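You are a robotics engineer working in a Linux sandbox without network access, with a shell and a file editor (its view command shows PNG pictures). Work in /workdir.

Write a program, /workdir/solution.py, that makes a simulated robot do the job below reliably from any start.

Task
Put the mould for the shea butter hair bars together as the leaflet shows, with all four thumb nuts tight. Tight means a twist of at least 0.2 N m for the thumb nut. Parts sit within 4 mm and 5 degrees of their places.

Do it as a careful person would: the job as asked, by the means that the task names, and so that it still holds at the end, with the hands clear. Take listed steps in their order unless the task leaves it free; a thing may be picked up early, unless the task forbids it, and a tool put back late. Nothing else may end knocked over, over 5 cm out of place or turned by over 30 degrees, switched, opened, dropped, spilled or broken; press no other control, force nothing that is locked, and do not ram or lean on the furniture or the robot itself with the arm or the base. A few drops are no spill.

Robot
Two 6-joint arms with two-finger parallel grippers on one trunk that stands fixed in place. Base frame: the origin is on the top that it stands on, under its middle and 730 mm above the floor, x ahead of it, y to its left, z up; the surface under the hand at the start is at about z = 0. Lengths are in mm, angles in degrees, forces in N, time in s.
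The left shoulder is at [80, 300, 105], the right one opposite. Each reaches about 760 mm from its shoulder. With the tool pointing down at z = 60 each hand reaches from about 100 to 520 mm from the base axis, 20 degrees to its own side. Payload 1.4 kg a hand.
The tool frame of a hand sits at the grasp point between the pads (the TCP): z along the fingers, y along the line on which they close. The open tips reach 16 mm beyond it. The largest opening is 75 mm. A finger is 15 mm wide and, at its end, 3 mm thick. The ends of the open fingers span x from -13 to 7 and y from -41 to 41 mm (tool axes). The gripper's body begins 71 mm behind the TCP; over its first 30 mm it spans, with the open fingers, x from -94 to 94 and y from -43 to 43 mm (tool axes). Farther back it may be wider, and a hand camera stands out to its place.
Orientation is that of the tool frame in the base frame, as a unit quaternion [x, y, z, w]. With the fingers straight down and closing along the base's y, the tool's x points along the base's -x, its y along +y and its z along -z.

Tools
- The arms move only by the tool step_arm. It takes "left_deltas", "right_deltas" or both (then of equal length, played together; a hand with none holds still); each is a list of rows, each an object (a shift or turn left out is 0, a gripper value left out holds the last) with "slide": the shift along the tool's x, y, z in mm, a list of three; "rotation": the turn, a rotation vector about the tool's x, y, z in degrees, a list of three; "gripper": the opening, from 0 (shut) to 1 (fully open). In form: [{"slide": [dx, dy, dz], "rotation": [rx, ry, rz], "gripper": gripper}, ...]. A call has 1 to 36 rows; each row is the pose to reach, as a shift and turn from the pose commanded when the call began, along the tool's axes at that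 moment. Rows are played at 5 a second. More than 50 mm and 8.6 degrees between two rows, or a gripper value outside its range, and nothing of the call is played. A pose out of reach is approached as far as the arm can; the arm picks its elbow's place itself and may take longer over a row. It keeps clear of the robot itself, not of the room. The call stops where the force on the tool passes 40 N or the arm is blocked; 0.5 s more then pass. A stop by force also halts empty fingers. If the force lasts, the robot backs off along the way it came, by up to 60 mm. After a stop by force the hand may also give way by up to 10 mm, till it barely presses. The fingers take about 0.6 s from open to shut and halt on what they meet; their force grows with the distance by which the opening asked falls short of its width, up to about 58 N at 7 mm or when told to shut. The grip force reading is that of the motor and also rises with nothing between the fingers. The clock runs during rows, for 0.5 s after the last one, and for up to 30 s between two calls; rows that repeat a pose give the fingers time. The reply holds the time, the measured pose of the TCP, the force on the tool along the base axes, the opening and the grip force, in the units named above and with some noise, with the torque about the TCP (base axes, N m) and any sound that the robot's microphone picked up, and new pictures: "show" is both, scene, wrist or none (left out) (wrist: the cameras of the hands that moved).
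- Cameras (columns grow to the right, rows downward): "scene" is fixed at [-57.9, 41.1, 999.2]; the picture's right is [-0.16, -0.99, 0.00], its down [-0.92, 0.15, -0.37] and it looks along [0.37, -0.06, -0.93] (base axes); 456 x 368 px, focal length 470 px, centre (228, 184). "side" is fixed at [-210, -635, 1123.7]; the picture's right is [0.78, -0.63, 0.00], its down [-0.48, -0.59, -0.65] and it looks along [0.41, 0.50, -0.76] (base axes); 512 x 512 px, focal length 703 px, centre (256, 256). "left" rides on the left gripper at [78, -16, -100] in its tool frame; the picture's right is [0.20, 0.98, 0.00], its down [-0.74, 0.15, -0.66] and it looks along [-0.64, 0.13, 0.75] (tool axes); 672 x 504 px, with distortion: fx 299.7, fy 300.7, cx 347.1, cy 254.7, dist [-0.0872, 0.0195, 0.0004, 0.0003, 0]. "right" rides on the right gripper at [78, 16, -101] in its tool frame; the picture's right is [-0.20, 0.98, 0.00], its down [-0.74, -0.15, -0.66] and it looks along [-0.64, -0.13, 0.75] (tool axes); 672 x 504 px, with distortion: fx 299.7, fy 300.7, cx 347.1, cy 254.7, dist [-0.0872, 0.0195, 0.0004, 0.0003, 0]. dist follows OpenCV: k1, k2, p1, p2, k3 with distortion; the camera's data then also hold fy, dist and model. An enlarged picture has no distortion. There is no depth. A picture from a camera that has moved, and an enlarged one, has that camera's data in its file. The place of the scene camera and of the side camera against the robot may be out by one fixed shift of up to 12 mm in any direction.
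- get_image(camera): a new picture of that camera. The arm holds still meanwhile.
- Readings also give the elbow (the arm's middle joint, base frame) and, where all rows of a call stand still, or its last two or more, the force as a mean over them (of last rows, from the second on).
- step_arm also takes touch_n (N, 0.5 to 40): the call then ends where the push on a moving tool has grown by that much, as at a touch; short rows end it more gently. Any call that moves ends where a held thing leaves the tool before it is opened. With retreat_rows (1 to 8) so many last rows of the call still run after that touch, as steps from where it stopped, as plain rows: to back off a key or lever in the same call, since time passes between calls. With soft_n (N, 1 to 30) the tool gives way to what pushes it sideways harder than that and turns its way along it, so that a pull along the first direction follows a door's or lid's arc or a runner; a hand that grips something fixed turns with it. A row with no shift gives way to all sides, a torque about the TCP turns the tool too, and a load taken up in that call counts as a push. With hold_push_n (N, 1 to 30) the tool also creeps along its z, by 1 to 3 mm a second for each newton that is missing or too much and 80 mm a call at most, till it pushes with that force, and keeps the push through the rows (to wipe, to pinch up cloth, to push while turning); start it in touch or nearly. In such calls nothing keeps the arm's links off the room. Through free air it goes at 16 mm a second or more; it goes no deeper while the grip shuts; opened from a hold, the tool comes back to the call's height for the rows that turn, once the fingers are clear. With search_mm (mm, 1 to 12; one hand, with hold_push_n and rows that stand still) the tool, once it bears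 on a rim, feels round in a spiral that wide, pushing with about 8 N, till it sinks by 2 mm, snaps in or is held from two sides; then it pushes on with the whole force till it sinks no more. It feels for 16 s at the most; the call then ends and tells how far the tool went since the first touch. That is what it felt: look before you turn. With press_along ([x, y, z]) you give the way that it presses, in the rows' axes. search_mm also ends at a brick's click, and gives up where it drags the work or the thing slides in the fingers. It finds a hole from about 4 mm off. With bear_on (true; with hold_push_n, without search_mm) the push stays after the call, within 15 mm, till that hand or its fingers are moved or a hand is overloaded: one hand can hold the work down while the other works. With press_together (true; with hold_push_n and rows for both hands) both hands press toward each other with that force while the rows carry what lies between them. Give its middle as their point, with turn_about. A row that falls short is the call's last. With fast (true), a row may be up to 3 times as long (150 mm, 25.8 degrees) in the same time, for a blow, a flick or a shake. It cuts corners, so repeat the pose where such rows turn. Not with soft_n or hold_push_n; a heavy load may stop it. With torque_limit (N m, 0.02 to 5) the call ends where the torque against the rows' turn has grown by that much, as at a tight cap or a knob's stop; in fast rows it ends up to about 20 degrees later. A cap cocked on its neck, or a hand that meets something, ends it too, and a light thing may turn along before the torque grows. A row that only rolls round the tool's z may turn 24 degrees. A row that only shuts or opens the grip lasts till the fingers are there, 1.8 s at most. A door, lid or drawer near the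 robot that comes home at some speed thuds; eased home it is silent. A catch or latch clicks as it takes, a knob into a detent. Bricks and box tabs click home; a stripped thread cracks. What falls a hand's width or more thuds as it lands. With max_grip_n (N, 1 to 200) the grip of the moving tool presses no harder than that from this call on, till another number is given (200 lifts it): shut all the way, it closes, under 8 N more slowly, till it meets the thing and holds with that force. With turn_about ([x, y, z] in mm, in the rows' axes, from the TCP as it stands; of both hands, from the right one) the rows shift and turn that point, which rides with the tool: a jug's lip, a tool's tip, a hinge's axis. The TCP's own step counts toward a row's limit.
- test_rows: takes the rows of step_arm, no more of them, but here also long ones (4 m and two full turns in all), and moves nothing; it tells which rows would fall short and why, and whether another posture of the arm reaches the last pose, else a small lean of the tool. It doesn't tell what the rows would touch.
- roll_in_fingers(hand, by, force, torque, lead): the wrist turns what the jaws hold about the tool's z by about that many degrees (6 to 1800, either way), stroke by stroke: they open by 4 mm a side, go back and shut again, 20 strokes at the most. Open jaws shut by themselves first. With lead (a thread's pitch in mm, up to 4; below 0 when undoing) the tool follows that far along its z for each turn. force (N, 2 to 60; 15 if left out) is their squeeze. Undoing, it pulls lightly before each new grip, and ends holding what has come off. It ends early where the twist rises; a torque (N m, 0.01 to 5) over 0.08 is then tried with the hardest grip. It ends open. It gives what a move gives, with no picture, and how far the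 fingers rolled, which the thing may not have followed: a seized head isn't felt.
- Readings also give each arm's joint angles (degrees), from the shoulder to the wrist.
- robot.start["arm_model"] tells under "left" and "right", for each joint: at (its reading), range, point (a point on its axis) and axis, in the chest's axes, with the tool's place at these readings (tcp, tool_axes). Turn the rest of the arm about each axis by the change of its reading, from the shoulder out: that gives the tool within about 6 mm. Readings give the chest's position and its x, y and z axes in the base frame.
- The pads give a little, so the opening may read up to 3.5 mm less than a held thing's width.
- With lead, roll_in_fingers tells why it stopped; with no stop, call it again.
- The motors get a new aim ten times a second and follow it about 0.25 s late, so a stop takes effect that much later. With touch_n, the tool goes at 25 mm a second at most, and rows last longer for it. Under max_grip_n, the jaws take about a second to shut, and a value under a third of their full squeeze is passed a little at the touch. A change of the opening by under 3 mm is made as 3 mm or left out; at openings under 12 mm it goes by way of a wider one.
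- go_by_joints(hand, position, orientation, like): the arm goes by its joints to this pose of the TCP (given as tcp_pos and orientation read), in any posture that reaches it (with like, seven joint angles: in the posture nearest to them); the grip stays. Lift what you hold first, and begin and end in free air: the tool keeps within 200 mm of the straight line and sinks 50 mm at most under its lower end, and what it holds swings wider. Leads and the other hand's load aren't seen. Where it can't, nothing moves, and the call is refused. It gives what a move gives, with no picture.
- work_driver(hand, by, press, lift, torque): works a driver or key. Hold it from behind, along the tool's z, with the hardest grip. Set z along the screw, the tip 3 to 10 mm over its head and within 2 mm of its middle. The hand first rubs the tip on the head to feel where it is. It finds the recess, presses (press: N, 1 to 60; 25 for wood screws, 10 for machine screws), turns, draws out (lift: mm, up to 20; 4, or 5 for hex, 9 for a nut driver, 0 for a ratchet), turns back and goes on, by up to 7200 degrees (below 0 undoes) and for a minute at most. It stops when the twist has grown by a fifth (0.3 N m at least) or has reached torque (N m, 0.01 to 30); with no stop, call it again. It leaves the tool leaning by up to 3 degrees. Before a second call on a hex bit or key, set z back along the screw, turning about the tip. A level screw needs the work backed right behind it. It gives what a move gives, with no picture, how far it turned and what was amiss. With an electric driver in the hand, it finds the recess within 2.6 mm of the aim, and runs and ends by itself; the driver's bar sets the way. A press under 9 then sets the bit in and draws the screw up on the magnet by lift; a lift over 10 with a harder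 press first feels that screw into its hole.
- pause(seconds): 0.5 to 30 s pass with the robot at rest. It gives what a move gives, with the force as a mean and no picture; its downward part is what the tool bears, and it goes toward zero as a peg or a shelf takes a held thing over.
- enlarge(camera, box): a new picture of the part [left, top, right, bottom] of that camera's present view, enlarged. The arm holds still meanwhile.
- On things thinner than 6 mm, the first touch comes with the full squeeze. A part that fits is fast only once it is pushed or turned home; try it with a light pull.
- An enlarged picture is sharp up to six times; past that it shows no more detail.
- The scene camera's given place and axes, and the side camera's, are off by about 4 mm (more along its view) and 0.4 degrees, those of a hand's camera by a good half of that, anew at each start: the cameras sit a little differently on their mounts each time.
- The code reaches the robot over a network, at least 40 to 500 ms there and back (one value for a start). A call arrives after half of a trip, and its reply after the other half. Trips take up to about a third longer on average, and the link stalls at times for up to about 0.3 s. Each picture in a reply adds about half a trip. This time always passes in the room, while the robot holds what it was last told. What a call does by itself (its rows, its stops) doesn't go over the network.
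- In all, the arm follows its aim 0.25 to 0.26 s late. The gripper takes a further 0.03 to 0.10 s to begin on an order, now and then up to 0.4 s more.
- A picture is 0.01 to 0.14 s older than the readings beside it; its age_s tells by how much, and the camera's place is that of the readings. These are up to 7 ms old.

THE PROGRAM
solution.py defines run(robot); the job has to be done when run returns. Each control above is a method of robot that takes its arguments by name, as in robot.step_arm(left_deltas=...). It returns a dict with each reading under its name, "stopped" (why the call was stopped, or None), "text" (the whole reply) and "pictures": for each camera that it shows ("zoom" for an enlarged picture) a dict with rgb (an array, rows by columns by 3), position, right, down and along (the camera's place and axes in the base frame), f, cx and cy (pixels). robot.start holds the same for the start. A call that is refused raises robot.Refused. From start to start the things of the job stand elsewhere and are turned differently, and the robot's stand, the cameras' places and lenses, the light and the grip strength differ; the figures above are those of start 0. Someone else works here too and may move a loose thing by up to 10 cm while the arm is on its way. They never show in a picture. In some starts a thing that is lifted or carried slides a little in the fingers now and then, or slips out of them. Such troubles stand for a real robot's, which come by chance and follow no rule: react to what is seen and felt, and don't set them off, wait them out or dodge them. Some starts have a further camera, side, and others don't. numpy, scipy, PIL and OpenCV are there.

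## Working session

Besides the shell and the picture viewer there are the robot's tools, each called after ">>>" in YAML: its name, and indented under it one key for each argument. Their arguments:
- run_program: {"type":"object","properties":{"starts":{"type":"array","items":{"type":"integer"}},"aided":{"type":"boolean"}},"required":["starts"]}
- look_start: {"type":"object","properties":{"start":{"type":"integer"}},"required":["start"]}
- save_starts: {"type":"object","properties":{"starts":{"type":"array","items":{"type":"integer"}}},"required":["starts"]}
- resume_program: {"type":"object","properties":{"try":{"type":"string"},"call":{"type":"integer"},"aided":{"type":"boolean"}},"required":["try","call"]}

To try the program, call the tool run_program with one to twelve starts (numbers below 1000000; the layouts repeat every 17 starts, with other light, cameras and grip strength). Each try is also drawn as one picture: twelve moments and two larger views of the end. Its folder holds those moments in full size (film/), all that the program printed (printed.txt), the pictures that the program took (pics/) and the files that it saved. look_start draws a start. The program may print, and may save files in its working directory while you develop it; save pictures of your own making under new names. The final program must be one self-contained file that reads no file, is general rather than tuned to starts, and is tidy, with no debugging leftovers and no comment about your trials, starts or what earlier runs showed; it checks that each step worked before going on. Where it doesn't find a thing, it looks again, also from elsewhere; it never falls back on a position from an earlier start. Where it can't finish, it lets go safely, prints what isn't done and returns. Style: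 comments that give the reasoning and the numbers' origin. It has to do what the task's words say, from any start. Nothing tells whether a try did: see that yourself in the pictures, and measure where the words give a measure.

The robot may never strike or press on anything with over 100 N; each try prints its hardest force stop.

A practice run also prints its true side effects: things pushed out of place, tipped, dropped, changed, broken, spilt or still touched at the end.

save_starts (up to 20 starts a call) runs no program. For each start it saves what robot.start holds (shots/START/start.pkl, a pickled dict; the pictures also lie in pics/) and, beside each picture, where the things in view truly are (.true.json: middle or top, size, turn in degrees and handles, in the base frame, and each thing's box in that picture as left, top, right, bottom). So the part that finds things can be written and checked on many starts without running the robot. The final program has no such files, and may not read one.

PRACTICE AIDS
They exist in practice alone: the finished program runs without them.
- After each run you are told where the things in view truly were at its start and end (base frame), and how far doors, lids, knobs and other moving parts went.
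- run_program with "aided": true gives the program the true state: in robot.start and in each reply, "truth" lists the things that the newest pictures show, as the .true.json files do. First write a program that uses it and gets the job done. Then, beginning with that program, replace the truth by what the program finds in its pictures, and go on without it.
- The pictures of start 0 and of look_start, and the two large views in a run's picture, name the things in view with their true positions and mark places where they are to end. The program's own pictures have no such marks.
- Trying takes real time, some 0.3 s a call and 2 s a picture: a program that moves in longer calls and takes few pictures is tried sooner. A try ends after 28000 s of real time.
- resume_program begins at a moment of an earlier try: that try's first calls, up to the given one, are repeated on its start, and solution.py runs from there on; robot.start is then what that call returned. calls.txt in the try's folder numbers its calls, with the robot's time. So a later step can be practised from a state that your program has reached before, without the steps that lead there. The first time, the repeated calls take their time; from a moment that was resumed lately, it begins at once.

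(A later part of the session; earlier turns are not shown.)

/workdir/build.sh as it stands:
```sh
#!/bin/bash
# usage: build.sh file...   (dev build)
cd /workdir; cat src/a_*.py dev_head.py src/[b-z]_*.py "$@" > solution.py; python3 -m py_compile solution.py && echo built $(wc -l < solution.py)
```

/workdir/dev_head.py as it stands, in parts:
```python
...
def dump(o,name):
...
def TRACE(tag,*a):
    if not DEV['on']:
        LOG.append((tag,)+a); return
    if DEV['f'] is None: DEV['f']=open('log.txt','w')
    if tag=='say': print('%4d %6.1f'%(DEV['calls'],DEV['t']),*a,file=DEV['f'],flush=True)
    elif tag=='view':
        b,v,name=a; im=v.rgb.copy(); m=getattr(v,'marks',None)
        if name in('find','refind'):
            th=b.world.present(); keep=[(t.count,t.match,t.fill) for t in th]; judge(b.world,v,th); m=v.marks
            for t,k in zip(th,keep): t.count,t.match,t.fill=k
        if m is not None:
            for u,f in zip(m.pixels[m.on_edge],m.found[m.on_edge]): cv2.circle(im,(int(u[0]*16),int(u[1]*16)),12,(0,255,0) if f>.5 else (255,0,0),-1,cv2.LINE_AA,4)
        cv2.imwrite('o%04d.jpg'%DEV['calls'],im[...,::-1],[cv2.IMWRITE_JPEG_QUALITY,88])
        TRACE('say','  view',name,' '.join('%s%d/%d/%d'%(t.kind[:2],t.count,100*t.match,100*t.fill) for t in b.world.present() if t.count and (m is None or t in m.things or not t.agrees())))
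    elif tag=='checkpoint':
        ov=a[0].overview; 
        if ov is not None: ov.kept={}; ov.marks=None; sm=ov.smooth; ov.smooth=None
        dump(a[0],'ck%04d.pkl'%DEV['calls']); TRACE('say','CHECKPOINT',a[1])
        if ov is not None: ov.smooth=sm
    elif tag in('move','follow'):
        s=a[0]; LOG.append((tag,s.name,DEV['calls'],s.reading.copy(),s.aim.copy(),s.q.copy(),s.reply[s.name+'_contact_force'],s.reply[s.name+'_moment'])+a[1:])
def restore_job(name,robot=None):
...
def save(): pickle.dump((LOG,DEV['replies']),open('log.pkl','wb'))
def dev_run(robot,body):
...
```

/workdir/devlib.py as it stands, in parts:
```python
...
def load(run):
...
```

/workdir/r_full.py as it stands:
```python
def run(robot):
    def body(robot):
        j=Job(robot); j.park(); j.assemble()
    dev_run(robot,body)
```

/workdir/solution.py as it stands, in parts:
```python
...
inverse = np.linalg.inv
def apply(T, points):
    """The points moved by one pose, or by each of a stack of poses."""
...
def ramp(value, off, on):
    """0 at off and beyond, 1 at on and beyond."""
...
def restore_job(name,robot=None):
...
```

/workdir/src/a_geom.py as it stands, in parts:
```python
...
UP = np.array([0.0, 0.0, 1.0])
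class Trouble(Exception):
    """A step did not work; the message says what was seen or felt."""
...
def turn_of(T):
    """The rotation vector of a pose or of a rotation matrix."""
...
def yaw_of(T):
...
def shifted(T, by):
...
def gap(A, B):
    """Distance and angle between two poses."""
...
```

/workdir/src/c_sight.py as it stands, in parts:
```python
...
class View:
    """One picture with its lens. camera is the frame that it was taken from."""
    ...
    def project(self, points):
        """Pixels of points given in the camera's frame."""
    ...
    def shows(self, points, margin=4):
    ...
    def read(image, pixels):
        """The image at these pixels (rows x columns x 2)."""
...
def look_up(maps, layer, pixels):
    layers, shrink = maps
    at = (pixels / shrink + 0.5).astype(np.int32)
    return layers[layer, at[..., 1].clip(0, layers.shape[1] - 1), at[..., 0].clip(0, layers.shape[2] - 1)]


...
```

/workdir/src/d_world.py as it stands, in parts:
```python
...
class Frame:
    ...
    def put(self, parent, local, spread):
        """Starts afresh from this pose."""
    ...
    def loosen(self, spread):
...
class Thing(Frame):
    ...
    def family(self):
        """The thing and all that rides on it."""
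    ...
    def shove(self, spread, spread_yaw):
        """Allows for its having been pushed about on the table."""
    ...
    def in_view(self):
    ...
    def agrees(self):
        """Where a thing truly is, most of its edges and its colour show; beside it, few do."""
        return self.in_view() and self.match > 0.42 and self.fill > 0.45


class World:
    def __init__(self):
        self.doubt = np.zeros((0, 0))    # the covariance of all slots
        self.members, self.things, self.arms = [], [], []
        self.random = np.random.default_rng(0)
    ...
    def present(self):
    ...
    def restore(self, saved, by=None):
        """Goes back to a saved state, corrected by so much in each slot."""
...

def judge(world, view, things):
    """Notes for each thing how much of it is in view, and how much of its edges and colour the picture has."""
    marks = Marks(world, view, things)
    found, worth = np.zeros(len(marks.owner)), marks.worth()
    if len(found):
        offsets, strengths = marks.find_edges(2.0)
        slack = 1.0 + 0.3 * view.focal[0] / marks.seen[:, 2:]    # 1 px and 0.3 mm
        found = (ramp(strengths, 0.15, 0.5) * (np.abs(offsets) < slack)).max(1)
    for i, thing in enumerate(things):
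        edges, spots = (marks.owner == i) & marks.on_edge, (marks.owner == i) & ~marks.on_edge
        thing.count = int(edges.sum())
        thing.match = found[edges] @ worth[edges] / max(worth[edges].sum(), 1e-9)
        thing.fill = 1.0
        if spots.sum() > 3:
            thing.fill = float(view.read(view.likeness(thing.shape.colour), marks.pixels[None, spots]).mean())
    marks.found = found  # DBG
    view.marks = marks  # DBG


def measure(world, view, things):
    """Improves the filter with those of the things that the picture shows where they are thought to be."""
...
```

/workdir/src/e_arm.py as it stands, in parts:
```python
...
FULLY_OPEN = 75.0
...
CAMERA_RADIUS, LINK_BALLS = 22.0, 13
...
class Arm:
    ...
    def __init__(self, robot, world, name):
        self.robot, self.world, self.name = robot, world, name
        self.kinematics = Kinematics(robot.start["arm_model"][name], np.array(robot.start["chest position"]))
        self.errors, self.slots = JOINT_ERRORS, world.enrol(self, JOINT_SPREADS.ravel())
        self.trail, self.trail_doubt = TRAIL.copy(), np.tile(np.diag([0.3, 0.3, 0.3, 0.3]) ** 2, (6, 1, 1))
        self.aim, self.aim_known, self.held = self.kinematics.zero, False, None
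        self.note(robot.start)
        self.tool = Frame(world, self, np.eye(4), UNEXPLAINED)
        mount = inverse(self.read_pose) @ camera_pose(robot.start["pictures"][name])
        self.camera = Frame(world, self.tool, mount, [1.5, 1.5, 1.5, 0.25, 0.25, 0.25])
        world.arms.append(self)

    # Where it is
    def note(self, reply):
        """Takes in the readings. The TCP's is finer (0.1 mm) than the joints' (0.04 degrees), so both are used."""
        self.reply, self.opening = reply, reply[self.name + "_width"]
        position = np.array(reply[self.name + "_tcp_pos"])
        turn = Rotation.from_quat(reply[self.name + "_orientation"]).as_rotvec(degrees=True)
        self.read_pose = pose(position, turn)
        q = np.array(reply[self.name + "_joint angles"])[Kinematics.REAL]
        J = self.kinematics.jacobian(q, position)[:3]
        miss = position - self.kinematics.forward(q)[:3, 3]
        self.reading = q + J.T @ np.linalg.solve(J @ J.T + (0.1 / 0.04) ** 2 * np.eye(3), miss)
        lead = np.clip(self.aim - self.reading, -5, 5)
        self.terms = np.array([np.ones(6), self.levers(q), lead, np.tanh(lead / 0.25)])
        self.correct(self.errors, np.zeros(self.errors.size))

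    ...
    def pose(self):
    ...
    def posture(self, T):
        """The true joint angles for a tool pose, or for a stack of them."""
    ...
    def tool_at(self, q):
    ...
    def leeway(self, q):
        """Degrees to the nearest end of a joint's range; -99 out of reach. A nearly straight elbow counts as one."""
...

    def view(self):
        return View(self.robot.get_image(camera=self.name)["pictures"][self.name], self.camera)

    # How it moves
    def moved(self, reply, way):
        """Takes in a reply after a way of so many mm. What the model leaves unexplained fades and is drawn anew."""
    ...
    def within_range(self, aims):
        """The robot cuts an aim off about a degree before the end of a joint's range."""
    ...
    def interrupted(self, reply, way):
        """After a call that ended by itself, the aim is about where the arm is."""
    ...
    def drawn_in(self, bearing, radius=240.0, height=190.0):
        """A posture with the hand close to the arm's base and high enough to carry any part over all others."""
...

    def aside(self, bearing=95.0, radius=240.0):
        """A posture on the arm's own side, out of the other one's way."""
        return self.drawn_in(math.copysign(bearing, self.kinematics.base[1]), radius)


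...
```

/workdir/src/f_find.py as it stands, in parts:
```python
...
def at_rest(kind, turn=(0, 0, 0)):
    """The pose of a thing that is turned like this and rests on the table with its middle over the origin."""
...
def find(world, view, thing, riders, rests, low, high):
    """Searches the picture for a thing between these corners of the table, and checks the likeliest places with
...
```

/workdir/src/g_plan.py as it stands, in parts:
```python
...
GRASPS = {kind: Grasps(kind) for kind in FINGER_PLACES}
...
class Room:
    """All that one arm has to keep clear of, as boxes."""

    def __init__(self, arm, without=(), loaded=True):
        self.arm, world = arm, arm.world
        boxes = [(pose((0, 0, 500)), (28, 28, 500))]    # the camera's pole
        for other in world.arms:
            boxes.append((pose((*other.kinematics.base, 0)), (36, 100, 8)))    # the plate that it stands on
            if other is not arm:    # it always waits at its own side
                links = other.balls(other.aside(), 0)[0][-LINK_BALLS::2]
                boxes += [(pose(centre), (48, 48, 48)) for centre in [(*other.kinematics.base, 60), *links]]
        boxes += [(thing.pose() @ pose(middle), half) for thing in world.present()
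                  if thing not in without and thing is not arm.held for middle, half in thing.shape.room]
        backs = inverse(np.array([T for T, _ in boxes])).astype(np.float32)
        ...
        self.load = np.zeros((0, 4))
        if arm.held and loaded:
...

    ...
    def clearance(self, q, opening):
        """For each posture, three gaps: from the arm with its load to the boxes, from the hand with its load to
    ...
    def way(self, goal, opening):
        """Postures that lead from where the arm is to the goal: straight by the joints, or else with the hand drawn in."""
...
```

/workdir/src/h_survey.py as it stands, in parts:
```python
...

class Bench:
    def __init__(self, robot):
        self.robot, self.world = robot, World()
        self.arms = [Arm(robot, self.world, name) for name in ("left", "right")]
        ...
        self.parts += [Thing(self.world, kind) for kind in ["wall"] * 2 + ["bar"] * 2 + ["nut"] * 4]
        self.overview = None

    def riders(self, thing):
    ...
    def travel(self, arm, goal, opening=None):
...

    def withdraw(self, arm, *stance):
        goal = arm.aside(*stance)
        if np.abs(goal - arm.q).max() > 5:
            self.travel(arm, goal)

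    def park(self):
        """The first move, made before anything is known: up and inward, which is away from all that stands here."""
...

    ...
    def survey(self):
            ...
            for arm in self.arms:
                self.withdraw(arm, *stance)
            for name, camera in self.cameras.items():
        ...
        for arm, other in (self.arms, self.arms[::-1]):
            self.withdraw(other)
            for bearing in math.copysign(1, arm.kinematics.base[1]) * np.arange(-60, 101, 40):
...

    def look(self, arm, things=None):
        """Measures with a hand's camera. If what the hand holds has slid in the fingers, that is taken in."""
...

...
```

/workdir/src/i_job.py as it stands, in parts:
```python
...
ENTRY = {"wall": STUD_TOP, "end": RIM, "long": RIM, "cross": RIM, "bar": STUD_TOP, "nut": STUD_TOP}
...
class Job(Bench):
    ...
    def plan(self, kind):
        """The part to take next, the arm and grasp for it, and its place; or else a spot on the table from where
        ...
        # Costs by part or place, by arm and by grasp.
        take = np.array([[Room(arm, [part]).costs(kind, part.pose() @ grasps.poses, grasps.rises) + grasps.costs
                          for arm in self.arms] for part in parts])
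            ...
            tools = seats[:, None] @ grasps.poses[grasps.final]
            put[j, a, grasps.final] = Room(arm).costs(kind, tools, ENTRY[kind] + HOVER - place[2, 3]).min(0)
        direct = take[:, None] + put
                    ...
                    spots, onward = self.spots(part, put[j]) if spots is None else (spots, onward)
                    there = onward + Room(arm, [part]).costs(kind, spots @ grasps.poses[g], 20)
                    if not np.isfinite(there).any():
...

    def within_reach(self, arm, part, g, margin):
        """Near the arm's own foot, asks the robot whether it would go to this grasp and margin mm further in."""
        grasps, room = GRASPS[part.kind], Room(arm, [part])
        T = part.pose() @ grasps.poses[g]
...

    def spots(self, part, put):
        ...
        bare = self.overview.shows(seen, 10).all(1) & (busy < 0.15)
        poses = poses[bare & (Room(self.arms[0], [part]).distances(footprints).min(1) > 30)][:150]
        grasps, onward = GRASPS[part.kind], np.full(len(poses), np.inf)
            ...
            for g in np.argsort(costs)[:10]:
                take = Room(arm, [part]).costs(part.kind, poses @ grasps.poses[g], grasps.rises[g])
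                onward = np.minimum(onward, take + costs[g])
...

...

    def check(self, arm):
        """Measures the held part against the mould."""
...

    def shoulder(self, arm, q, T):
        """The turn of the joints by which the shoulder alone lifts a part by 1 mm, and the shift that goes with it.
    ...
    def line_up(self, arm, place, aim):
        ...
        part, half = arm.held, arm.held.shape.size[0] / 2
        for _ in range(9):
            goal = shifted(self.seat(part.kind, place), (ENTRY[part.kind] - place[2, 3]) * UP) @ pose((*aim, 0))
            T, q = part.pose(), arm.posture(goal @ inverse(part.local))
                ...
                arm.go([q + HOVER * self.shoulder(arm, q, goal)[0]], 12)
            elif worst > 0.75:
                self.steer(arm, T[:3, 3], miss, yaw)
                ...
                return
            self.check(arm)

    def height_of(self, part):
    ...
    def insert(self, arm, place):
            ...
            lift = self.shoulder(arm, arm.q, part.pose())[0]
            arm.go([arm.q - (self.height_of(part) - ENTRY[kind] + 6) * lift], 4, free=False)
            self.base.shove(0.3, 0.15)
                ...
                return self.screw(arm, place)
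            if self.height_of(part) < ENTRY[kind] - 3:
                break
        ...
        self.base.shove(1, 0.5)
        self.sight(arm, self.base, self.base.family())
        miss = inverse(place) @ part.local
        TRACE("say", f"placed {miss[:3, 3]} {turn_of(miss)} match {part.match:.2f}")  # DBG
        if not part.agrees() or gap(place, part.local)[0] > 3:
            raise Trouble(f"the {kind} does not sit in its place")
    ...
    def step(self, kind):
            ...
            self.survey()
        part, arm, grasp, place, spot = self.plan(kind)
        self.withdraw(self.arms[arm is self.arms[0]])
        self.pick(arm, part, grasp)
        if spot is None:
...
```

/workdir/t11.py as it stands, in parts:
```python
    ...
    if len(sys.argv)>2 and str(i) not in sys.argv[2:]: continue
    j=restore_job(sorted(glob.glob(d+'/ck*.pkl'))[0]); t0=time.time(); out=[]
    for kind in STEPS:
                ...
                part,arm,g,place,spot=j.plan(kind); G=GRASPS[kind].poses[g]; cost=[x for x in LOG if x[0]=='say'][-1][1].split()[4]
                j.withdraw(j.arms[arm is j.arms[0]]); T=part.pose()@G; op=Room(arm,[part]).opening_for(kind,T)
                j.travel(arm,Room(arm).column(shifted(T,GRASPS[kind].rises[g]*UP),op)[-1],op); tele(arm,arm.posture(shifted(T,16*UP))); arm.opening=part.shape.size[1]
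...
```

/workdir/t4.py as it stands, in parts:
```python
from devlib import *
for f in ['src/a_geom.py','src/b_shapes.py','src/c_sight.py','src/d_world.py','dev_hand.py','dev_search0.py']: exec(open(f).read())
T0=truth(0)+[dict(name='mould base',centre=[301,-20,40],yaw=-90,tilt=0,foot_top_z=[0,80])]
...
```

```bash
cd /workdir && python3 - <<'E'
import re
def sub(f,a,b,n=1):
    s=open(f).read(); assert s.count(a)>=1,(f,a); open(f,'w').write(s.replace(a,b) if n==0 else s.replace(a,b,n))
sub('src/c_sight.py',"""    at = (pixels / shrink + 0.5).astype(np.int32)
    return layers[layer, at[..., 1].clip(0, layers.shape[1] - 1), at[..., 0].clip(0, layers.shape[2] - 1)]""",
"""    at = np.clip(pixels / shrink + 0.5, 0, np.float32(layers.shape[:0:-1]) - 1).astype(np.int32)
    return layers[layer, at[..., 1], at[..., 0]]""")
sub('src/d_world.py',"""        return self.in_view() and self.match > 0.42 and self.fill > 0.45
""","""        return self.in_view() and self.match > 0.42 and self.fill > 0.45

    def family_agrees(self):
        \"\"\"What rides on a thing may hide most of it, so the greater part of all their edges decides.\"\"\"
        seen = [t for t in self.family() if t.in_view()]
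        return 2 * sum(t.count for t in seen if t.agrees()) > sum(t.count for t in seen)
""")
sub('src/e_arm.py',"""        world.arms.append(self)
""","""        self.first_view = View(robot.start["pictures"][name], self.camera)
        self.post = self.aside()    # where it waits while the other arm works
        world.arms.append(self)
""")
sub('src/e_arm.py',"""    def view(self):
        return View(self.robot.get_image(camera=self.name)["pictures"][self.name], self.camera)
""","""    def view(self, points=None):
        \"\"\"A picture from the hand's camera; of these points (base frame), an enlarged one.\"\"\"
        if points is None:
            return View(self.robot.get_image(camera=self.name)["pictures"][self.name], self.camera)
        whole = self.first_view
        pixels, size = whole.project(apply(inverse(self.camera.pose()), points)), np.array([whole.width, whole.height])
        half = np.clip(np.ptp(pixels, axis=0) / 2 + 8, size / 10, size / 2)    # no more than five times
        middle = np.clip((pixels.min(0) + pixels.max(0)) / 2, half, size - half)
        box = np.r_[middle - half, middle + half].round().astype(int).tolist()
        return View(self.robot.enlarge(camera=self.name, box=box)["pictures"]["zoom"], self.camera)
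""")
sub('src/g_plan.py',"""            if other is not arm:    # it always waits at its own side
                links = other.balls(other.aside(), 0)[0][-LINK_BALLS::2]
                boxes += [(pose(centre), (48, 48, 48)) for centre in [(*other.kinematics.base, 60), *links]]
""","""            if other is not arm:
                links = other.balls(other.post, 0)[0][-LINK_BALLS::2]
                boxes += [(pose(centre), (48, 48, 48)) for centre in [(*other.kinematics.base, 60), *links]]
                boxes.append((other.tool_at(other.post) @ pose((0, 0, -70)), (105, 90, 95)))    # its hand
""")
sub('src/h_survey.py',"""    def withdraw(self, arm, *stance):
        goal = arm.aside(*stance)
        if np.abs(goal - arm.q).max() > 5:
            self.travel(arm, goal)
""","""    def other(self, arm):
        return self.arms[arm is self.arms[0]]

    def withdraw(self, arm, goal):
        \"\"\"Sends an arm to wait in this posture. Returns whether it had to move.\"\"\"
        away = np.abs(goal - arm.q).max() > 8
        if away:
            self.travel(arm, goal)
        arm.post = goal
        return away

    def lookout(self, arm):
        \"\"\"A posture from which a hand's camera overlooks the mould while the other arm works there. The working
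        hand's own camera sees too little of the base, past the part that it holds, to judge how far off it is.\"\"\"
        stances = [arm.aside(bearing, radius, 230) for bearing in range(-30, 106, 15) for radius in (200, 260, 320)]
        wrists = list(itertools.product([0], [0], [0], range(-40, 41, 20), range(-60, 61, 15), range(-90, 91, 30)))
        q = (np.array(stances)[:, None] + wrists).reshape(-1, 6)
        q = q[arm.leeway(q) > 10]
        cameras, middle = arm.tool_at(q) @ arm.camera.local, self.base.middle()
        seen = apply(inverse(cameras), apply(self.base.pose(), WORK_ROOM))
        # All of it has to show in the part of the picture above the fingertips.
        outside = np.abs(arm.first_view.project(seen) - (336, 118)) - (300, 95)
        costs = np.maximum(outside.max((1, 2)), 0) / 5 + (np.linalg.norm(seen, axis=2).mean(1) / 500) ** 2
        some = np.argsort(costs)[:1500]
        q, eyes, costs = q[some], cameras[some, None, :3, 3], costs[some]
        balls = arm.balls(q, FULLY_OPEN)[0]
        rays = (middle - eyes) / np.linalg.norm(middle - eyes, axis=2)[..., None]
        links = balls[:, -LINK_BALLS:] - eyes
        in_sight = (links * rays).sum(2) > 0.8 * np.linalg.norm(links, axis=2)
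        things, own, height = Room(arm).clearance(q, FULLY_OPEN)
        to_mould, to_other = [np.linalg.norm(balls[..., :2] - point, axis=2).min(1)
                              for point in (middle[:2], self.other(arm).kinematics.base)]
        costs += 10 * (in_sight.any(1) + ramp(things, 60, 20) + ramp(own, 30, 0) + ramp(height, 160, 130)
                       + ramp(to_mould, 280, 140) ** 2 + ramp(to_other, 560, 380) ** 2 + ramp(-rays[:, 0, 2], 0.45, 0.2) ** 2)
        return q[np.argmin(costs + np.abs(q[:, 5]) / 200)]
""")
sub('src/h_survey.py',"self.withdraw(arm, *stance)","self.withdraw(arm, arm.aside(*stance))")
sub('src/h_survey.py',"self.withdraw(other)","self.withdraw(other, other.aside())")
sub('src/h_survey.py',"""

class Bench:""","""# The corners of the room over the base in which the parts go in.
WORK_ROOM = np.array(list(itertools.product((-120, 120), (-75, 75), (0, 135))))


class Bench:""")
sub('src/e_arm.py',"""    def aside(self, bearing=95.0, radius=240.0):
        \"\"\"A posture on the arm's own side, out of the other one's way.\"\"\"
        return self.drawn_in(math.copysign(bearing, self.kinematics.base[1]), radius)""",
"""    def aside(self, bearing=95.0, *place):
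        \"\"\"Drawn in and turned by so much toward the arm's own side.\"\"\"
        return self.drawn_in(bearing * np.sign(self.kinematics.base[1]), *place)""")
E
./build.sh r_full.py
cat > t15.py <<'E'
from devlib import *
exec(open('solution.py').read())
for d in sorted(glob.glob('runs/008_*'),key=lambda d:int(d.split('start')[1])):
    i=int(d.split('start')[1]); j=restore_job(sorted(glob.glob(d+'/ck*.pkl'))[0]); st=pickle.load(open(f'shots/{i}/start.pkl','rb'))
    for a in j.arms: a.first_view=View(st['pictures'][a.name],a.camera); a.post=a.aside()
    for a in j.arms:
        t0=time.time(); q=j.lookout(a); C=a.tool_at(q)@a.camera.local; u=a.first_view.project(apply(inverse(C),apply(j.base.pose(),WORK_ROOM))); b=a.balls(q,75)[0]
        print(i,j.base.middle()[:2].round(),a.name[0],q.round(),'tcp',a.tool_at(q)[:3,3].round(),'eye',C[:3,3].round(),u.min(0).round(),u.max(0).round(),'mould %.0f other %.0f'%(np.linalg.norm(b[:,:2]-j.base.middle()[:2],axis=1).min(),np.linalg.norm(b[:,:2]-j.other(a).kinematics.base,axis=1).min()),'%.1fs'%(time.time()-t0))
E
python3 t15.py
```

```text
built 1880
0 [303. -22.] l [ 15. -17.  94.  65.  60. -90.] tcp [353. 175. 283.] eye [342. 300. 311.] [70. -8.] [320. 250.] mould 188 other 519 0.4s
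0 [303. -22.] r [  0. -17.  94.  65.  60. -90.] tcp [ 375. -255.  283.] eye [ 332. -374.  311.] [430.  49.] [676. 286.] mould 216 other 573 0.3s
1 [299. 187.] l [  0. -17.  94.  65.  60.  60.] tcp [333. 184. 302.] eye [236. 169. 385.] [ 415. -104.] [702. 339.] mould 14 other 503 0.3s
1 [299. 187.] r [ 15.   8.  70.  63.  45. -90.] tcp [ 448. -107.  297.] eye [ 459. -235.  299.] [407.  33.] [628. 220.] mould 310 other 529 0.3s
2 [285. 368.] l [-45. -17.  94.  65.  75. -90.] tcp [286. 525. 278.] eye [172. 555. 329.] [-114.  -59.] [261. 346.] mould 65 other 561 0.3s
2 [285. 368.] r [ -0. -17.  94.  45.  30. -90.] tcp [ 393. -178.  369.] eye [ 399. -305.  346.] [451.  72.] [600. 194.] mould 537 other 558 0.3s
3 [ 300. -115.] l [ -0. -17.  94.  65.  60. -60.] tcp [356. 250. 272.] eye [279. 352. 285.] [36. 30.] [215. 226.] mould 332 other 555 0.3s
3 [ 300. -115.] r [-15. -17.  94.  65.  30.  60.] tcp [ 321. -201.  361.] eye [ 220. -226.  437.] [-11.   1.] [220. 307.] mould 77 other 550 0.4s
4 [298. 184.] l [-15. -17.  94.  65.  45.  60.] tcp [340. 225. 329.] eye [242. 218. 412.] [473. -94.] [756. 344.] mould 46 other 551 0.3s
4 [298. 184.] r [ 15.   8.  71.  63.  45. -90.] tcp [ 448. -107.  297.] eye [ 458. -235.  300.] [407.  32.] [631. 220.] mould 307 other 529 0.3s
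5 [289. -15.] l [ 15. -17.  94.  65.  60. -90.] tcp [353. 175. 283.] eye [342. 301. 311.] [49. -7.] [312. 254.] mould 184 other 519 0.3s
5 [289. -15.] r [ -0. -17.  94.  65.  60. -90.] tcp [ 375. -255.  283.] eye [ 332. -373.  312.] [438.  58.] [686. 291.] mould 223 other 573 0.3s
6 [299.  -9.] l [ 15. -17.  94.  65.  60. -90.] tcp [353. 175. 283.] eye [343. 300. 311.] [ 51. -20.] [316. 250.] mould 175 other 519 0.3s
6 [299.  -9.] r [  0. -17.  94.  65.  60. -90.] tcp [ 375. -255.  283.] eye [ 332. -373.  311.] [432.  62.] [668. 289.] mould 230 other 573 0.2s
7 [307. -78.] l [  0. -17.  94.  65.  45. -90.] tcp [365. 214. 297.] eye [342. 340. 299.] [60.  5.] [278. 221.] mould 278 other 559 0.4s
7 [307. -78.] r [-15. -17.  94.  65.  60. -90.] tcp [ 376. -338.  283.] eye [ 304. -441.  311.] [481.  78.] [733. 313.] mould 217 other 588 0.3s
8 [ 310. -127.] l [ 15. -17.  94.  65.  60. -60.] tcp [333. 175. 272.] eye [285. 293. 285.] [139.  19.] [307. 210.] mould 279 other 498 0.3s
8 [ 310. -127.] r [-30. -17.  94.  65.  60. -90.] tcp [ 355. -419.  283.] eye [ 259. -500.  311.] [504.  83.] [779. 340.] mould 223 other 574 0.3s
```

```bash
cd /workdir && python3 - <<'E'
s=open('src/h_survey.py').read()
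a=s.index("    def lookout"); b=s.index("    def park")
s=s[:a]+'''    def lookout(self, arm):
        """A posture from which a hand's camera overlooks the mould while the other arm works there. The working
        hand's own camera sees too little of the base, past the part that it holds, to judge how far off it is."""
        room, middle, lens = Room(arm), self.base.middle(), arm.first_view

        def costs(q):
            cameras, balls = arm.tool_at(q) @ arm.camera.local, arm.balls(q, 0)[0]
            seen = apply(inverse(cameras), apply(self.base.pose(), WORK_ROOM))
            # The shut fingers stand in the picture like a roof, with its ridge 60 px above the middle.
            across, down = np.moveaxis(lens.project(seen) - lens.centre, -1, 0)
            unseen = np.max([abs(across) - 295, abs(down) - 225, np.minimum(down + 75, 175) - abs(across)], (0, 2))
            rays, links = middle - cameras[:, :3, 3], balls[:, -LINK_BALLS:] - cameras[:, None, :3, 3]
            far = np.linalg.norm(rays, axis=1)
            in_sight = np.einsum("nij,nj->ni", links, rays / far[:, None]) > 0.85 * np.linalg.norm(links, axis=2)
            things, own, height = room.clearance(q, 0)
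            to_mould, to_other = [np.linalg.norm(balls[..., :2] - point, axis=2).min(1)
                                  for point in (middle[:2], self.other(arm).kinematics.base)]
            faults = (np.maximum(unseen, 0) / 60 + in_sight.any(1) + ramp(things, 70, 0) * 3 + ramp(own, 30, 0)
                      + ramp(height, 150, 0) * 6 + ramp(arm.leeway(q), 8, 0) + ramp(to_mould, 300, 0) ** 2 * 6
                      + ramp(to_other, 570, 300) ** 2 * 3 + ramp(-rays[:, 2] / far, 0.45, 0) ** 2 * 4)
            return 10 * faults + (far / 500) ** 2 + (((q - arm.aside(30)) / 200) ** 2).sum(1)

        tries, spread = arm.aside(30)[None], np.array([45, 20, 20, 30, 40, 70])
        for count in (3000, 1000, 600, 400):
            tries = np.repeat(tries, count // len(tries), 0)
            tries = arm.within_range(tries + spread * self.world.random.normal(size=tries.shape))
            tries, spread = tries[np.argsort(costs(tries))[:20]], spread / 2.5
        return tries[0]

'''+s[b:]
s=s.replace("itertools.product((-120, 120), (-75, 75), (0, 135))","itertools.product((-120, 0, 120), (-75, 0, 75), (0, 130))").replace("# The corners of the room","# Points that span the room")
open('src/h_survey.py','w').write(s)
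E
./build.sh r_full.py; python3 t15.py
```

```text
built 1884
0 [303. -22.] l [-38.  -2. 124.  79.  26.  75.] tcp [322. 291. 192.] eye [317. 358. 301.] [352.  33.] [560. 252.] mould 280 other 606 1.1s
0 [303. -22.] r [-20.  -1.  95.  78.  68. -77.] tcp [ 341. -380.  170.] eye [ 264. -464.  231.] [449. 137.] [635. 322.] mould 297 other 605 0.8s
1 [299. 187.] l [ -47.    2.   95.   77.   51. -110.] tcp [329. 486. 170.] eye [242. 576. 200.] [ 56. 101.] [255. 306.] mould 250 other 617 0.7s
1 [299. 187.] r [ -8.   0. 109.  51.  21.  97.] tcp [ 391. -176.  261.] eye [ 369. -241.  370.] [147.  41.] [289. 222.] mould 346 other 542 0.8s
2 [285. 368.] l [-121.    8.  108.   78.   35.   94.] tcp [ 59. 619. 181.] eye [  0. 642. 293.] [422. 154.] [642. 392.] mould 244 other 626 0.8s
2 [285. 368.] r [-19.   2. 119.  75.  12.  63.] tcp [ 337. -215.  233.] eye [ 315. -295.  332.] [194.  35.] [295. 158.] mould 559 other 548 1.0s
3 [ 300. -115.] l [ -6.   0.  85.  80.  53. -65.] tcp [367. 261. 219.] eye [300. 367. 247.] [97. 37.] [266. 222.] mould 348 other 596 0.8s
3 [ 300. -115.] r [ -44.   -0.   93.   80.   56. -104.] tcp [ 320. -475.  186.] eye [ 233. -561.  227.] [458. 135.] [623. 308.] mould 301 other 613 0.8s
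4 [298. 184.] l [ -55.   -6.  100.   78.   53. -109.] tcp [277. 499. 181.] eye [178. 573. 216.] [ 59. 115.] [261. 313.] mould 261 other 594 1.0s
4 [298. 184.] r [  2.  -1.  87.  78.  56. -51.] tcp [ 350. -228.  218.] eye [ 278. -329.  255.] [426.  53.] [583. 225.] mould 381 other 561 0.8s
5 [289. -15.] l [ -12.   -1.   91.   78.   45. -104.] tcp [387. 280. 212.] eye [360. 405. 226.] [104.  77.] [283. 250.] mould 286 other 604 0.9s
5 [289. -15.] r [-22.  -4. 103.  80.  60. -67.] tcp [ 303. -345.  153.] eye [ 219. -427.  207.] [415.  65.] [642. 266.] mould 289 other 600 0.8s
6 [299.  -9.] l [-34.   2. 120.  61.  18.  71.] tcp [363. 296. 203.] eye [320. 353. 311.] [422.  35.] [635. 271.] mould 276 other 613 0.8s
6 [299.  -9.] r [ -19.   -2.   94.   78.   44. -100.] tcp [ 378. -312.  208.] eye [ 333. -433.  220.] [423.  73.] [604. 243.] mould 286 other 603 1.0s
7 [307. -78.] l [  2.  -3.  94.  66.  58. -67.] tcp [385. 234. 196.] eye [327. 346. 225.] [82. 70.] [262. 256.] mould 287 other 569 0.8s
7 [307. -78.] r [-34.  -0.  92.  76.  57. -97.] tcp [ 355. -435.  191.] eye [ 274. -527.  230.] [462. 131.] [632. 304.] mould 304 other 611 0.8s
8 [ 310. -127.] l [ -3.  -7. 102.  79.  50. -39.] tcp [288. 225. 183.] eye [208. 314. 230.] [130.  48.] [330. 226.] mould 318 other 532 0.8s
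8 [ 310. -127.] r [ -43.   -1.   93.   77.   55. -102.] tcp [ 332. -472.  190.] eye [ 243. -558.  226.] [456. 125.] [629. 309.] mould 289 other 611 0.7s
```

```bash
cd /workdir && python3 - <<'E'
def sub(f,a,b,n=1):
    s=open(f).read(); assert s.count(a)>=1,(f,a); open(f,'w').write(s.replace(a,b) if n==0 else s.replace(a,b,n))
sub('src/g_plan.py','''    """All that one arm has to keep clear of, as boxes."""

    def __init__(self, arm, without=(), loaded=True):''','''    """All that one arm has to keep clear of, as boxes. For planning, the other arm is taken to be at its post."""

    def __init__(self, arm, without=(), loaded=True, planning=False):''')
sub('src/g_plan.py',"""                links = other.balls(other.post, 0)[0][-LINK_BALLS::2]
""","""                q = other.post if planning else other.q
                links = other.balls(q, 0)[0][-LINK_BALLS::2]
""")
sub('src/g_plan.py',"other.tool_at(other.post)","other.tool_at(q)")
sub('src/h_survey.py','''    def withdraw(self, arm, goal):
        """Sends an arm to wait in this posture. Returns whether it had to move."""
        away = np.abs(goal - arm.q).max() > 8
        if away:
            self.travel(arm, goal)
        arm.post = goal
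        return away
''','''    def withdraw(self, arm, goal):
        """Sends an arm to wait in this posture, with its fingers nearly shut. Returns whether it had to move."""
        away = np.abs(goal - arm.q).max() > 8
        if away:
            self.travel(arm, goal, 14)
        return away
''')
sub('src/h_survey.py',"room, middle, lens = Room(arm), self","room, middle, lens = Room(arm, planning=True), self")
s=open('src/h_survey.py').read()
a=s.index("    def look(self"); 
s=s[:a]+'''    def look_at_load(self, arm, view):
        """If what a hand holds has slid in the fingers, takes that in."""
        world, part = self.world, arm.held
        saved, before = world.save(), part.local
        part.loosen([6, 0, 6, 0, 6, 0])
        measure(world, view, [part])
        distance, angle = gap(before, part.local)
        TRACE("say", f"in hand {distance:.1f} mm {angle:.1f} deg, match {part.match:.2f}")  # DBG
        if not part.agrees() or (distance < 2 and angle < 2):
            world.restore(saved)
        part.loosen([0.3, 0.02, 0.3, 0.02, 0.3, 0.02])

    def look(self, arm):
        """Measures all that a hand's camera shows."""
        view = arm.view()
        if arm.held:
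            self.look_at_load(arm, view)
        measure(self.world, view, [t for t in self.world.present() if t.kind != "leaflet"])
        TRACE("view", self, view, arm.name)  # DBG
        return view

    def sight(self, arm, thing):
        """Measures a thing with a hand's camera. If someone has moved it, looks for it: close by, then within
        the 100 mm that it may have gone and as far again as it is long, then all over the bench."""
        view = self.look(arm)
        if thing.family_agrees():
            return
        loose = thing.parent or thing
        loose.shove(8, 5)
        measure(self.world, view, loose.family())
        TRACE("view", self, view, "again")  # DBG
        if thing.family_agrees():
            return
        middle = loose.middle()[:2]
        find(self.world, view, loose, self.riders(loose), [at_rest(loose.kind)], middle - 150, middle + 150)
        TRACE("view", self, view, "refind")  # DBG
        raise Trouble(f"the {loose.kind} is not where it was")

    def check(self, arm):
        """Measures the mould, and what a hand holds over it, with the cameras of both hands."""
        watcher, things = self.other(arm), self.base.family() + [arm.held] * bool(arm.held)
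        own = arm.view()
        if arm.held:
            self.look_at_load(arm, own)
        view = watcher.view(apply(self.base.pose(), WORK_ROOM))
        measure(self.world, view, things)
        TRACE("view", self, view, "watch")  # DBG
        if not self.base.family_agrees():
            self.sight(watcher, self.base)
        seen = {t for t in things if t.agrees()}
        measure(self.world, own, things)
        TRACE("view", self, own, "own")  # DBG
        return seen | {t for t in things if t.agrees()}
'''
s=s.replace("        self.overview = None\n","        self.overview, self.watched = None, None\n",1)
s=s.replace('''    def park(self):''','''    def choose_posts(self):
        """Chooses where each arm waits, anew if the mould has been moved."""
        if self.watched is None or max(gap(self.watched, self.base.pose())) > 25:
            self.watched = self.base.pose()
            for arm in self.arms:
                arm.post = self.lookout(arm)

    def park(self):''')
open('src/h_survey.py','w').write(s)
f='src/i_job.py'
s=open(f).read()
a=s.index("    def check(self"); b=s.index("    def shoulder(")
s=s[:a]+'''    def check_held(self, arm):
        if arm.held not in self.check(arm):
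            raise Trouble(f"the {arm.held.kind} does not show in the hand")

'''+s[b:]
s=s.replace("self.check(arm)\n","self.check_held(arm)\n")
s=s.replace("""        self.sight(arm, self.base, self.base.family())
        miss""","""        seen = self.check(arm)
        miss""").replace("if not part.agrees() or gap(place","if part not in seen or gap(place")
s=s.replace("Room(arm, [part]).costs(kind, part.pose() @ grasps.poses, grasps.rises)","Room(arm, [part], planning=True).costs(kind, part.pose() @ grasps.poses, grasps.rises)")
s=s.replace("= Room(arm).costs(kind, tools, ENTRY","= Room(arm, planning=True).costs(kind, tools, ENTRY")
s=s.replace("there = onward + Room(arm, [part]).costs","there = onward + Room(arm, [part], planning=True).costs")
s=s.replace("grasps, room = GRASPS[part.kind], Room(arm, [part])","grasps, room = GRASPS[part.kind], Room(arm, [part], planning=True)")
s=s.replace("Room(self.arms[0], [part]).distances","Room(self.arms[0], [part], planning=True).distances")
s=s.replace("take = Room(arm, [part]).costs(part.kind","take = Room(arm, [part], planning=True).costs(part.kind")
s=s.replace("""        part, arm, grasp, place, spot = self.plan(kind)
        self.withdraw(self.arms[arm is self.arms[0]])
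""","""        self.choose_posts()
        part, arm, grasp, place, spot = self.plan(kind)
        watcher = self.other(arm)
        if self.withdraw(watcher, watcher.post):
            self.sight(watcher, self.base)
""")
s=s.replace("elif worst > 0.75:","elif worst > 0.9:").replace("for _ in range(9):\n            goal","for _ in range(7):\n            goal")
s=s.replace("- ENTRY[kind] + 6) * lift], 4","- ENTRY[kind] + 8) * lift], 4").replace("< ENTRY[kind] - 3:","< ENTRY[kind] - 4:")
open(f,'w').write(s)
sub('dev_head.py',"""        TRACE('say','  view',name,' '.join('%s%d/%d/%d'%(t.kind[:2],t.count,100*t.match,100*t.fill) for t in b.world.present() if t.count and (m is None or t in m.things or not t.agrees())))""",
"""        TRACE('say','  view',name,' '.join('%s%d/%d/%d'%(t.kind[:2],t.count,100*t.match,100*t.fill) for t in b.world.present() if t.count and (t in m.things or t in getattr(v,'all',()))))""")
sub('dev_head.py',"cv2.imwrite('o%04d.jpg'%DEV['calls'],","cv2.imwrite('o%04d%s.jpg'%(DEV['calls'],name[0] if name in('watch','again','refind') else ''),")
sub('src/d_world.py',"""    judge(world, view, things)
    things = [t for t in things if t.count]
""","""    judge(world, view, things)
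    view.all = things  # DBG
    things = [t for t in things if t.count]
""")
sub('dev_head.py',"""        dump(a[0],'ck%04d.pkl'%DEV['calls'])""","""        for arm in a[0].arms: arm.first_view.smooth=None; arm.first_view.rgb=None
        dump(a[0],'ck%04d.pkl'%DEV['calls'])""")
sub('t11.py',"t0=time.time(); out=[]","t0=time.time(); out=[]; st=pickle.load(open(f'shots/{i}/start.pkl','rb')); j.watched=None\n    for a in j.arms: a.first_view=View(st['pictures'][a.name],a.camera); a.post=a.aside()\n    j.choose_posts()")
sub('t11.py',"j.withdraw(j.arms[arm is j.arms[0]])","j.withdraw(j.other(arm),j.other(arm).post)")
E
./build.sh r_full.py; python3 t11.py 008 2>&1 | cut -c1-260
```

```text
built 1915
0 [303. -22.] 90 1 6s wL:1.3/10 wL:3.2/20 eR:0.7 eR:2.8/10 lR:2.0 cR:3.1/10 cR:3.2/10 cR:3.6/10 bR:3.3 bL:3.4/10 nL:3.2 nL:2.8 nR:3.8 nL:8.4
1 [299. 187.] 91 1 5s wL:1.1 wL:3.8/20 eR:3.4/20 eL:4.2/30 lL:5.4/30 cL:3.4/10 cL:3.6/10 cL:3.7/10 bL:2.9 bL:3.2 nL:3.2 nL:3.6 nL:3.8 nL:3.9
2 [285. 368.] 90 2 7s wL:0.6 wL:6.2/30 eL:0.4 eL>:14.4 eL:0.6 lL:1.2 cL:2.6/10 cL:2.6/10 cL:2.7/10 bL:3.0 bL:4.6 nL:3.0 nL:3.8 nL:4.8 nL>:13.0/-30 nL:3.3
3 [ 300. -115.] 90 1 6s wL:4.2/20 wL:6.2/20 eR:0.2 eR:0.8 lR:1.2 cR:2.9/10 cR:3.2 cR:3.9 bR:3.0/-10 bL:3.8 nL:3.2 nR:4.0 nR:4.4 nL:4.6
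4 [298. 184.] 90 1 6s wL:0.7/-10 wL:1.4 eR:3.4/20 eL:6.6/30 lL:5.2/30 cL:4.7/20 cR:4.8/-30 cL:4.9/10 bL:3.0 bL:9.1/10 nL:2.7 nL:2.9 nL:3.2 nL:3.9
5 [289. -15.] 90 1 6s wL:1.5/10 wL:1.9/10 eR:0.5 eR:2.3/10 lR:1.6 cR:3.1/10 cR:3.3/-30 cR:3.4 bL:4.6 bL:4.9/-20 nL:2.7 nL:3.7 nL:7.5 nL>:12.9/-50 nR:4.9
6 [299.  -9.] 90 1 6s wL:2.3/10 wR:5.3/10 eR:0.4 eR:2.8/20 lR:1.6 cR:3.0/10 cR:3.9/-30 cR:7.4/-30 bL:3.5 bL:5.7/-20 nL:2.8 nL:3.3 nL:4.7 nL>:10.9/-40 nR:5.1
7 [307. -78.] 90 1 5s wL:2.3/10 wL:3.7/20 eR:0.5 eR:1.6/10 lR:1.8 cR:2.8/10 cR:2.9/10 cR:3.2/10 bR:5.0 bL:6.0/-40 nR:2.6 nR:4.4 nL:4.4 nL:6.2
8 [ 310. -127.] 90 1 5s wL:3.7/20 wR:5.7/20 eR:0.4 eR:1.0 lR:1.6 cR:2.7/10 cR:2.8/10 cR:3.0/10 bR:4.0 bL:4.4/10 nR:3.0 nR:3.3 nL:3.6 nL:7.7
```

```bash
cd /workdir && cat > r_nut.py <<'E'
def screw(self, arm, place):
    part=arm.held
    def zoom():
        w=self.other(arm); c=(self.base.pose()@place)[:3,3]
        v=w.view(c+np.array(list(itertools.product((-30,30),(-30,30),(-20,50))))); cv2.imwrite('z%04d.png'%DEV['calls'],v.rgb[...,::-1])
    def roll(**k):
        r=self.robot.roll_in_fingers(hand=arm.name,**k); arm.interrupted(r,30)
        TRACE('say','after roll',k,arm.reading,'tcp',np.array(r[arm.name+'_tcp_pos']),'w',arm.opening,'F',r[arm.name+'_contact_force'],r[arm.name+'_moment'])
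    zoom(); TRACE('say','before',arm.reading,arm.aim,arm.read_pose[:3,3],arm.reply[arm.name+'_contact_force'])
    roll(by=360,force=15,torque=0.35,lead=1.0); zoom()
    part.put(self.base,shifted(place,6*UP),[0.3,0.3,4,1,1,0.1]); arm.held=None
    self.check(arm); TRACE('say','nut at',part.local[:3,3],turn_of(part.local))
    for by in (720,1800,1800):
        roll(by=by,force=15,torque=0.35,lead=1.0); zoom(); part.loosen([0.1,0.1,3,0.5,0.5,0]); self.base.shove(2,1)
        self.check(arm); TRACE('say','nut at',part.local[:3,3],turn_of(part.local),'base',self.base.middle(),yaw_of(self.base.pose()))
    raise SystemExit
Job.screw=screw
def run(robot):
    def body(robot):
        j=Job(robot); j.park(); j.step('nut')
    dev_run(robot,body)
E
./build.sh r_nut.py; (top -b -d 20 -n 30 | grep -A8 "^top" > /tmp/top.txt &)
```

```text
built 1932
```

>>> run_program:
  starts: [1,5]

```text
start 1: the program ran to its end; ended at 140 s after 66 calls; force stops 0; side effects: none; picture: runs/013_start1/film.png
truly, at the start (base frame, mm): long mould wall middle [503.0, 545.0, 23.0], turned 175.0 degrees; mould end wall middle [251.0, -97.0, 28.0], turned -99.0 degrees; clamp bar middle [132.0, 143.0, 7.0], turned 160.0 degrees; long mould wall middle [436.0, 286.0, 23.0], turned 97.0 degrees; mould end wall middle [287.0, -103.0, 28.0], turned -99.0 degrees; clamp bar middle [242.0, 380.0, 7.0], turned 37.0 degrees; long divider middle [322.0, -109.0, 27.0], turned -99.0 degrees; cross divider middle [144.0, -80.0, 35.0], turned -99.0 degrees; cross divider middle [180.0, -86.0, 35.0], turned -99.0 degrees; cross divider middle [216.0, -92.0, 35.0], turned -99.0 degrees; thumb nut middle [437.0, 481.0, 8.0], turned 97.0 degrees; thumb nut middle [141.0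, 529.0, 8.0], turned -178.0 degrees; thumb nut middle [280.0, 618.0, 8.0], turned -147.0 degrees; thumb nut middle [176.0, 237.0, 8.0], turned 81.0 degrees; small hair roller middle [385.0, -331.0, 31.0], turned -180.0 degrees; large hair roller middle [319.0, -331.0, 31.0], turned -180.0 degrees
truly, at the end (base frame, mm): long mould wall middle [503.0, 545.0, 23.0], turned 175.0 degrees; mould end wall middle [251.0, -97.0, 28.0], turned -99.0 degrees; clamp bar middle [132.0, 143.0, 7.0], turned 160.0 degrees; long mould wall middle [436.0, 286.0, 23.0], turned 96.0 degrees; mould end wall middle [287.0, -103.0, 28.0], turned -99.0 degrees; clamp bar middle [242.0, 380.0, 7.0], turned 37.0 degrees; long divider middle [322.0, -109.0, 27.0], turned -99.0 degrees; cross divider middle [144.0, -80.0, 35.0], turned -99.0 degrees; cross divider middle [180.0, -86.0, 35.0], turned -99.0 degrees; cross divider middle [216.0, -92.0, 35.0], turned -99.0 degrees; thumb nut middle [437.0, 481.0, 8.0], turned 97.0 degrees; thumb nut middle [406.0, 345.0, 13.0], turned 29.0 degrees; thumb nut middle [280.0, 618.0, 8.0], turned -147.0 degrees; thumb nut middle [176.0, 237.0, 8.0], turned 81.0 degrees; mould base middle [301.0, 180.0, 40.0], turned -90.0 degrees; leaflet middle [593.0, 171.0, 133.0], turned -90.0 degrees
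exit
calls 66 time 139.4 cpu 22

start 5: the program ran to its end; ended at 267 s after 64 calls; force stops 0; side effects: none; picture: runs/013_start5/film.png
truly, at the start (base frame, mm): long mould wall middle [316.0, 227.0, 23.0], turned -82.0 degrees; mould end wall middle [307.0, -281.0, 28.0], turned -66.0 degrees; clamp bar middle [156.0, 408.0, 7.0], turned -15.0 degrees; long mould wall middle [413.0, 242.0, 23.0], turned 99.0 degrees; mould end wall middle [340.0, -267.0, 28.0], turned -66.0 degrees; clamp bar middle [444.0, 48.0, 7.0], turned 72.0 degrees; long divider middle [373.0, -252.0, 27.0], turned -66.0 degrees; cross divider middle [208.0, -324.0, 35.0], turned -66.0 degrees; cross divider middle [241.0, -310.0, 35.0], turned -66.0 degrees; cross divider middle [274.0, -295.0, 35.0], turned -66.0 degrees; thumb nut middle [252.0, 223.0, 8.0], turned -149.0 degrees; thumb nut middle [400.0, 445.0, 8.0], turned 96.0 degrees; thumb nut middle [529.0, 265.0, 8.0], turned 145.0 degrees; thumb nut middle [123.0, 216.0, 8.0], turned -127.0 degrees; slotted block middle [290.0, -288.0, 8.0], turned 24.0 degrees; small hair roller middle [385.0, -531.0, 31.0], turned -180.0 degrees
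truly, at the end (base frame, mm): long mould wall middle [316.0, 227.0, 23.0], turned -82.0 degrees; mould end wall middle [307.0, -281.0, 28.0], turned -66.0 degrees; clamp bar middle [156.0, 408.0, 7.0], turned -15.0 degrees; long mould wall middle [413.0, 242.0, 23.0], turned 99.0 degrees; mould end wall middle [340.0, -267.0, 28.0], turned -66.0 degrees; clamp bar middle [444.0, 48.0, 7.0], turned 72.0 degrees; long divider middle [373.0, -252.0, 27.0], turned -66.0 degrees; cross divider middle [208.0, -324.0, 35.0], turned -66.0 degrees; cross divider middle [241.0, -310.0, 35.0], turned -66.0 degrees; cross divider middle [274.0, -295.0, 35.0], turned -66.0 degrees; thumb nut middle [248.0, 79.0, 86.0], turned 49.0 degrees; thumb nut middle [400.0, 445.0, 8.0], turned 96.0 degrees; thumb nut middle [529.0, 265.0, 8.0], turned 145.0 degrees; thumb nut middle [123.0, 216.0, 8.0], turned -127.0 degrees; mould base middle [302.0, -19.0, 40.0], turned -91.0 degrees; slotted block middle [290.0, -288.0, 8.0], turned 24.0 degrees
exit
calls 64 time 265.7 cpu 20
```

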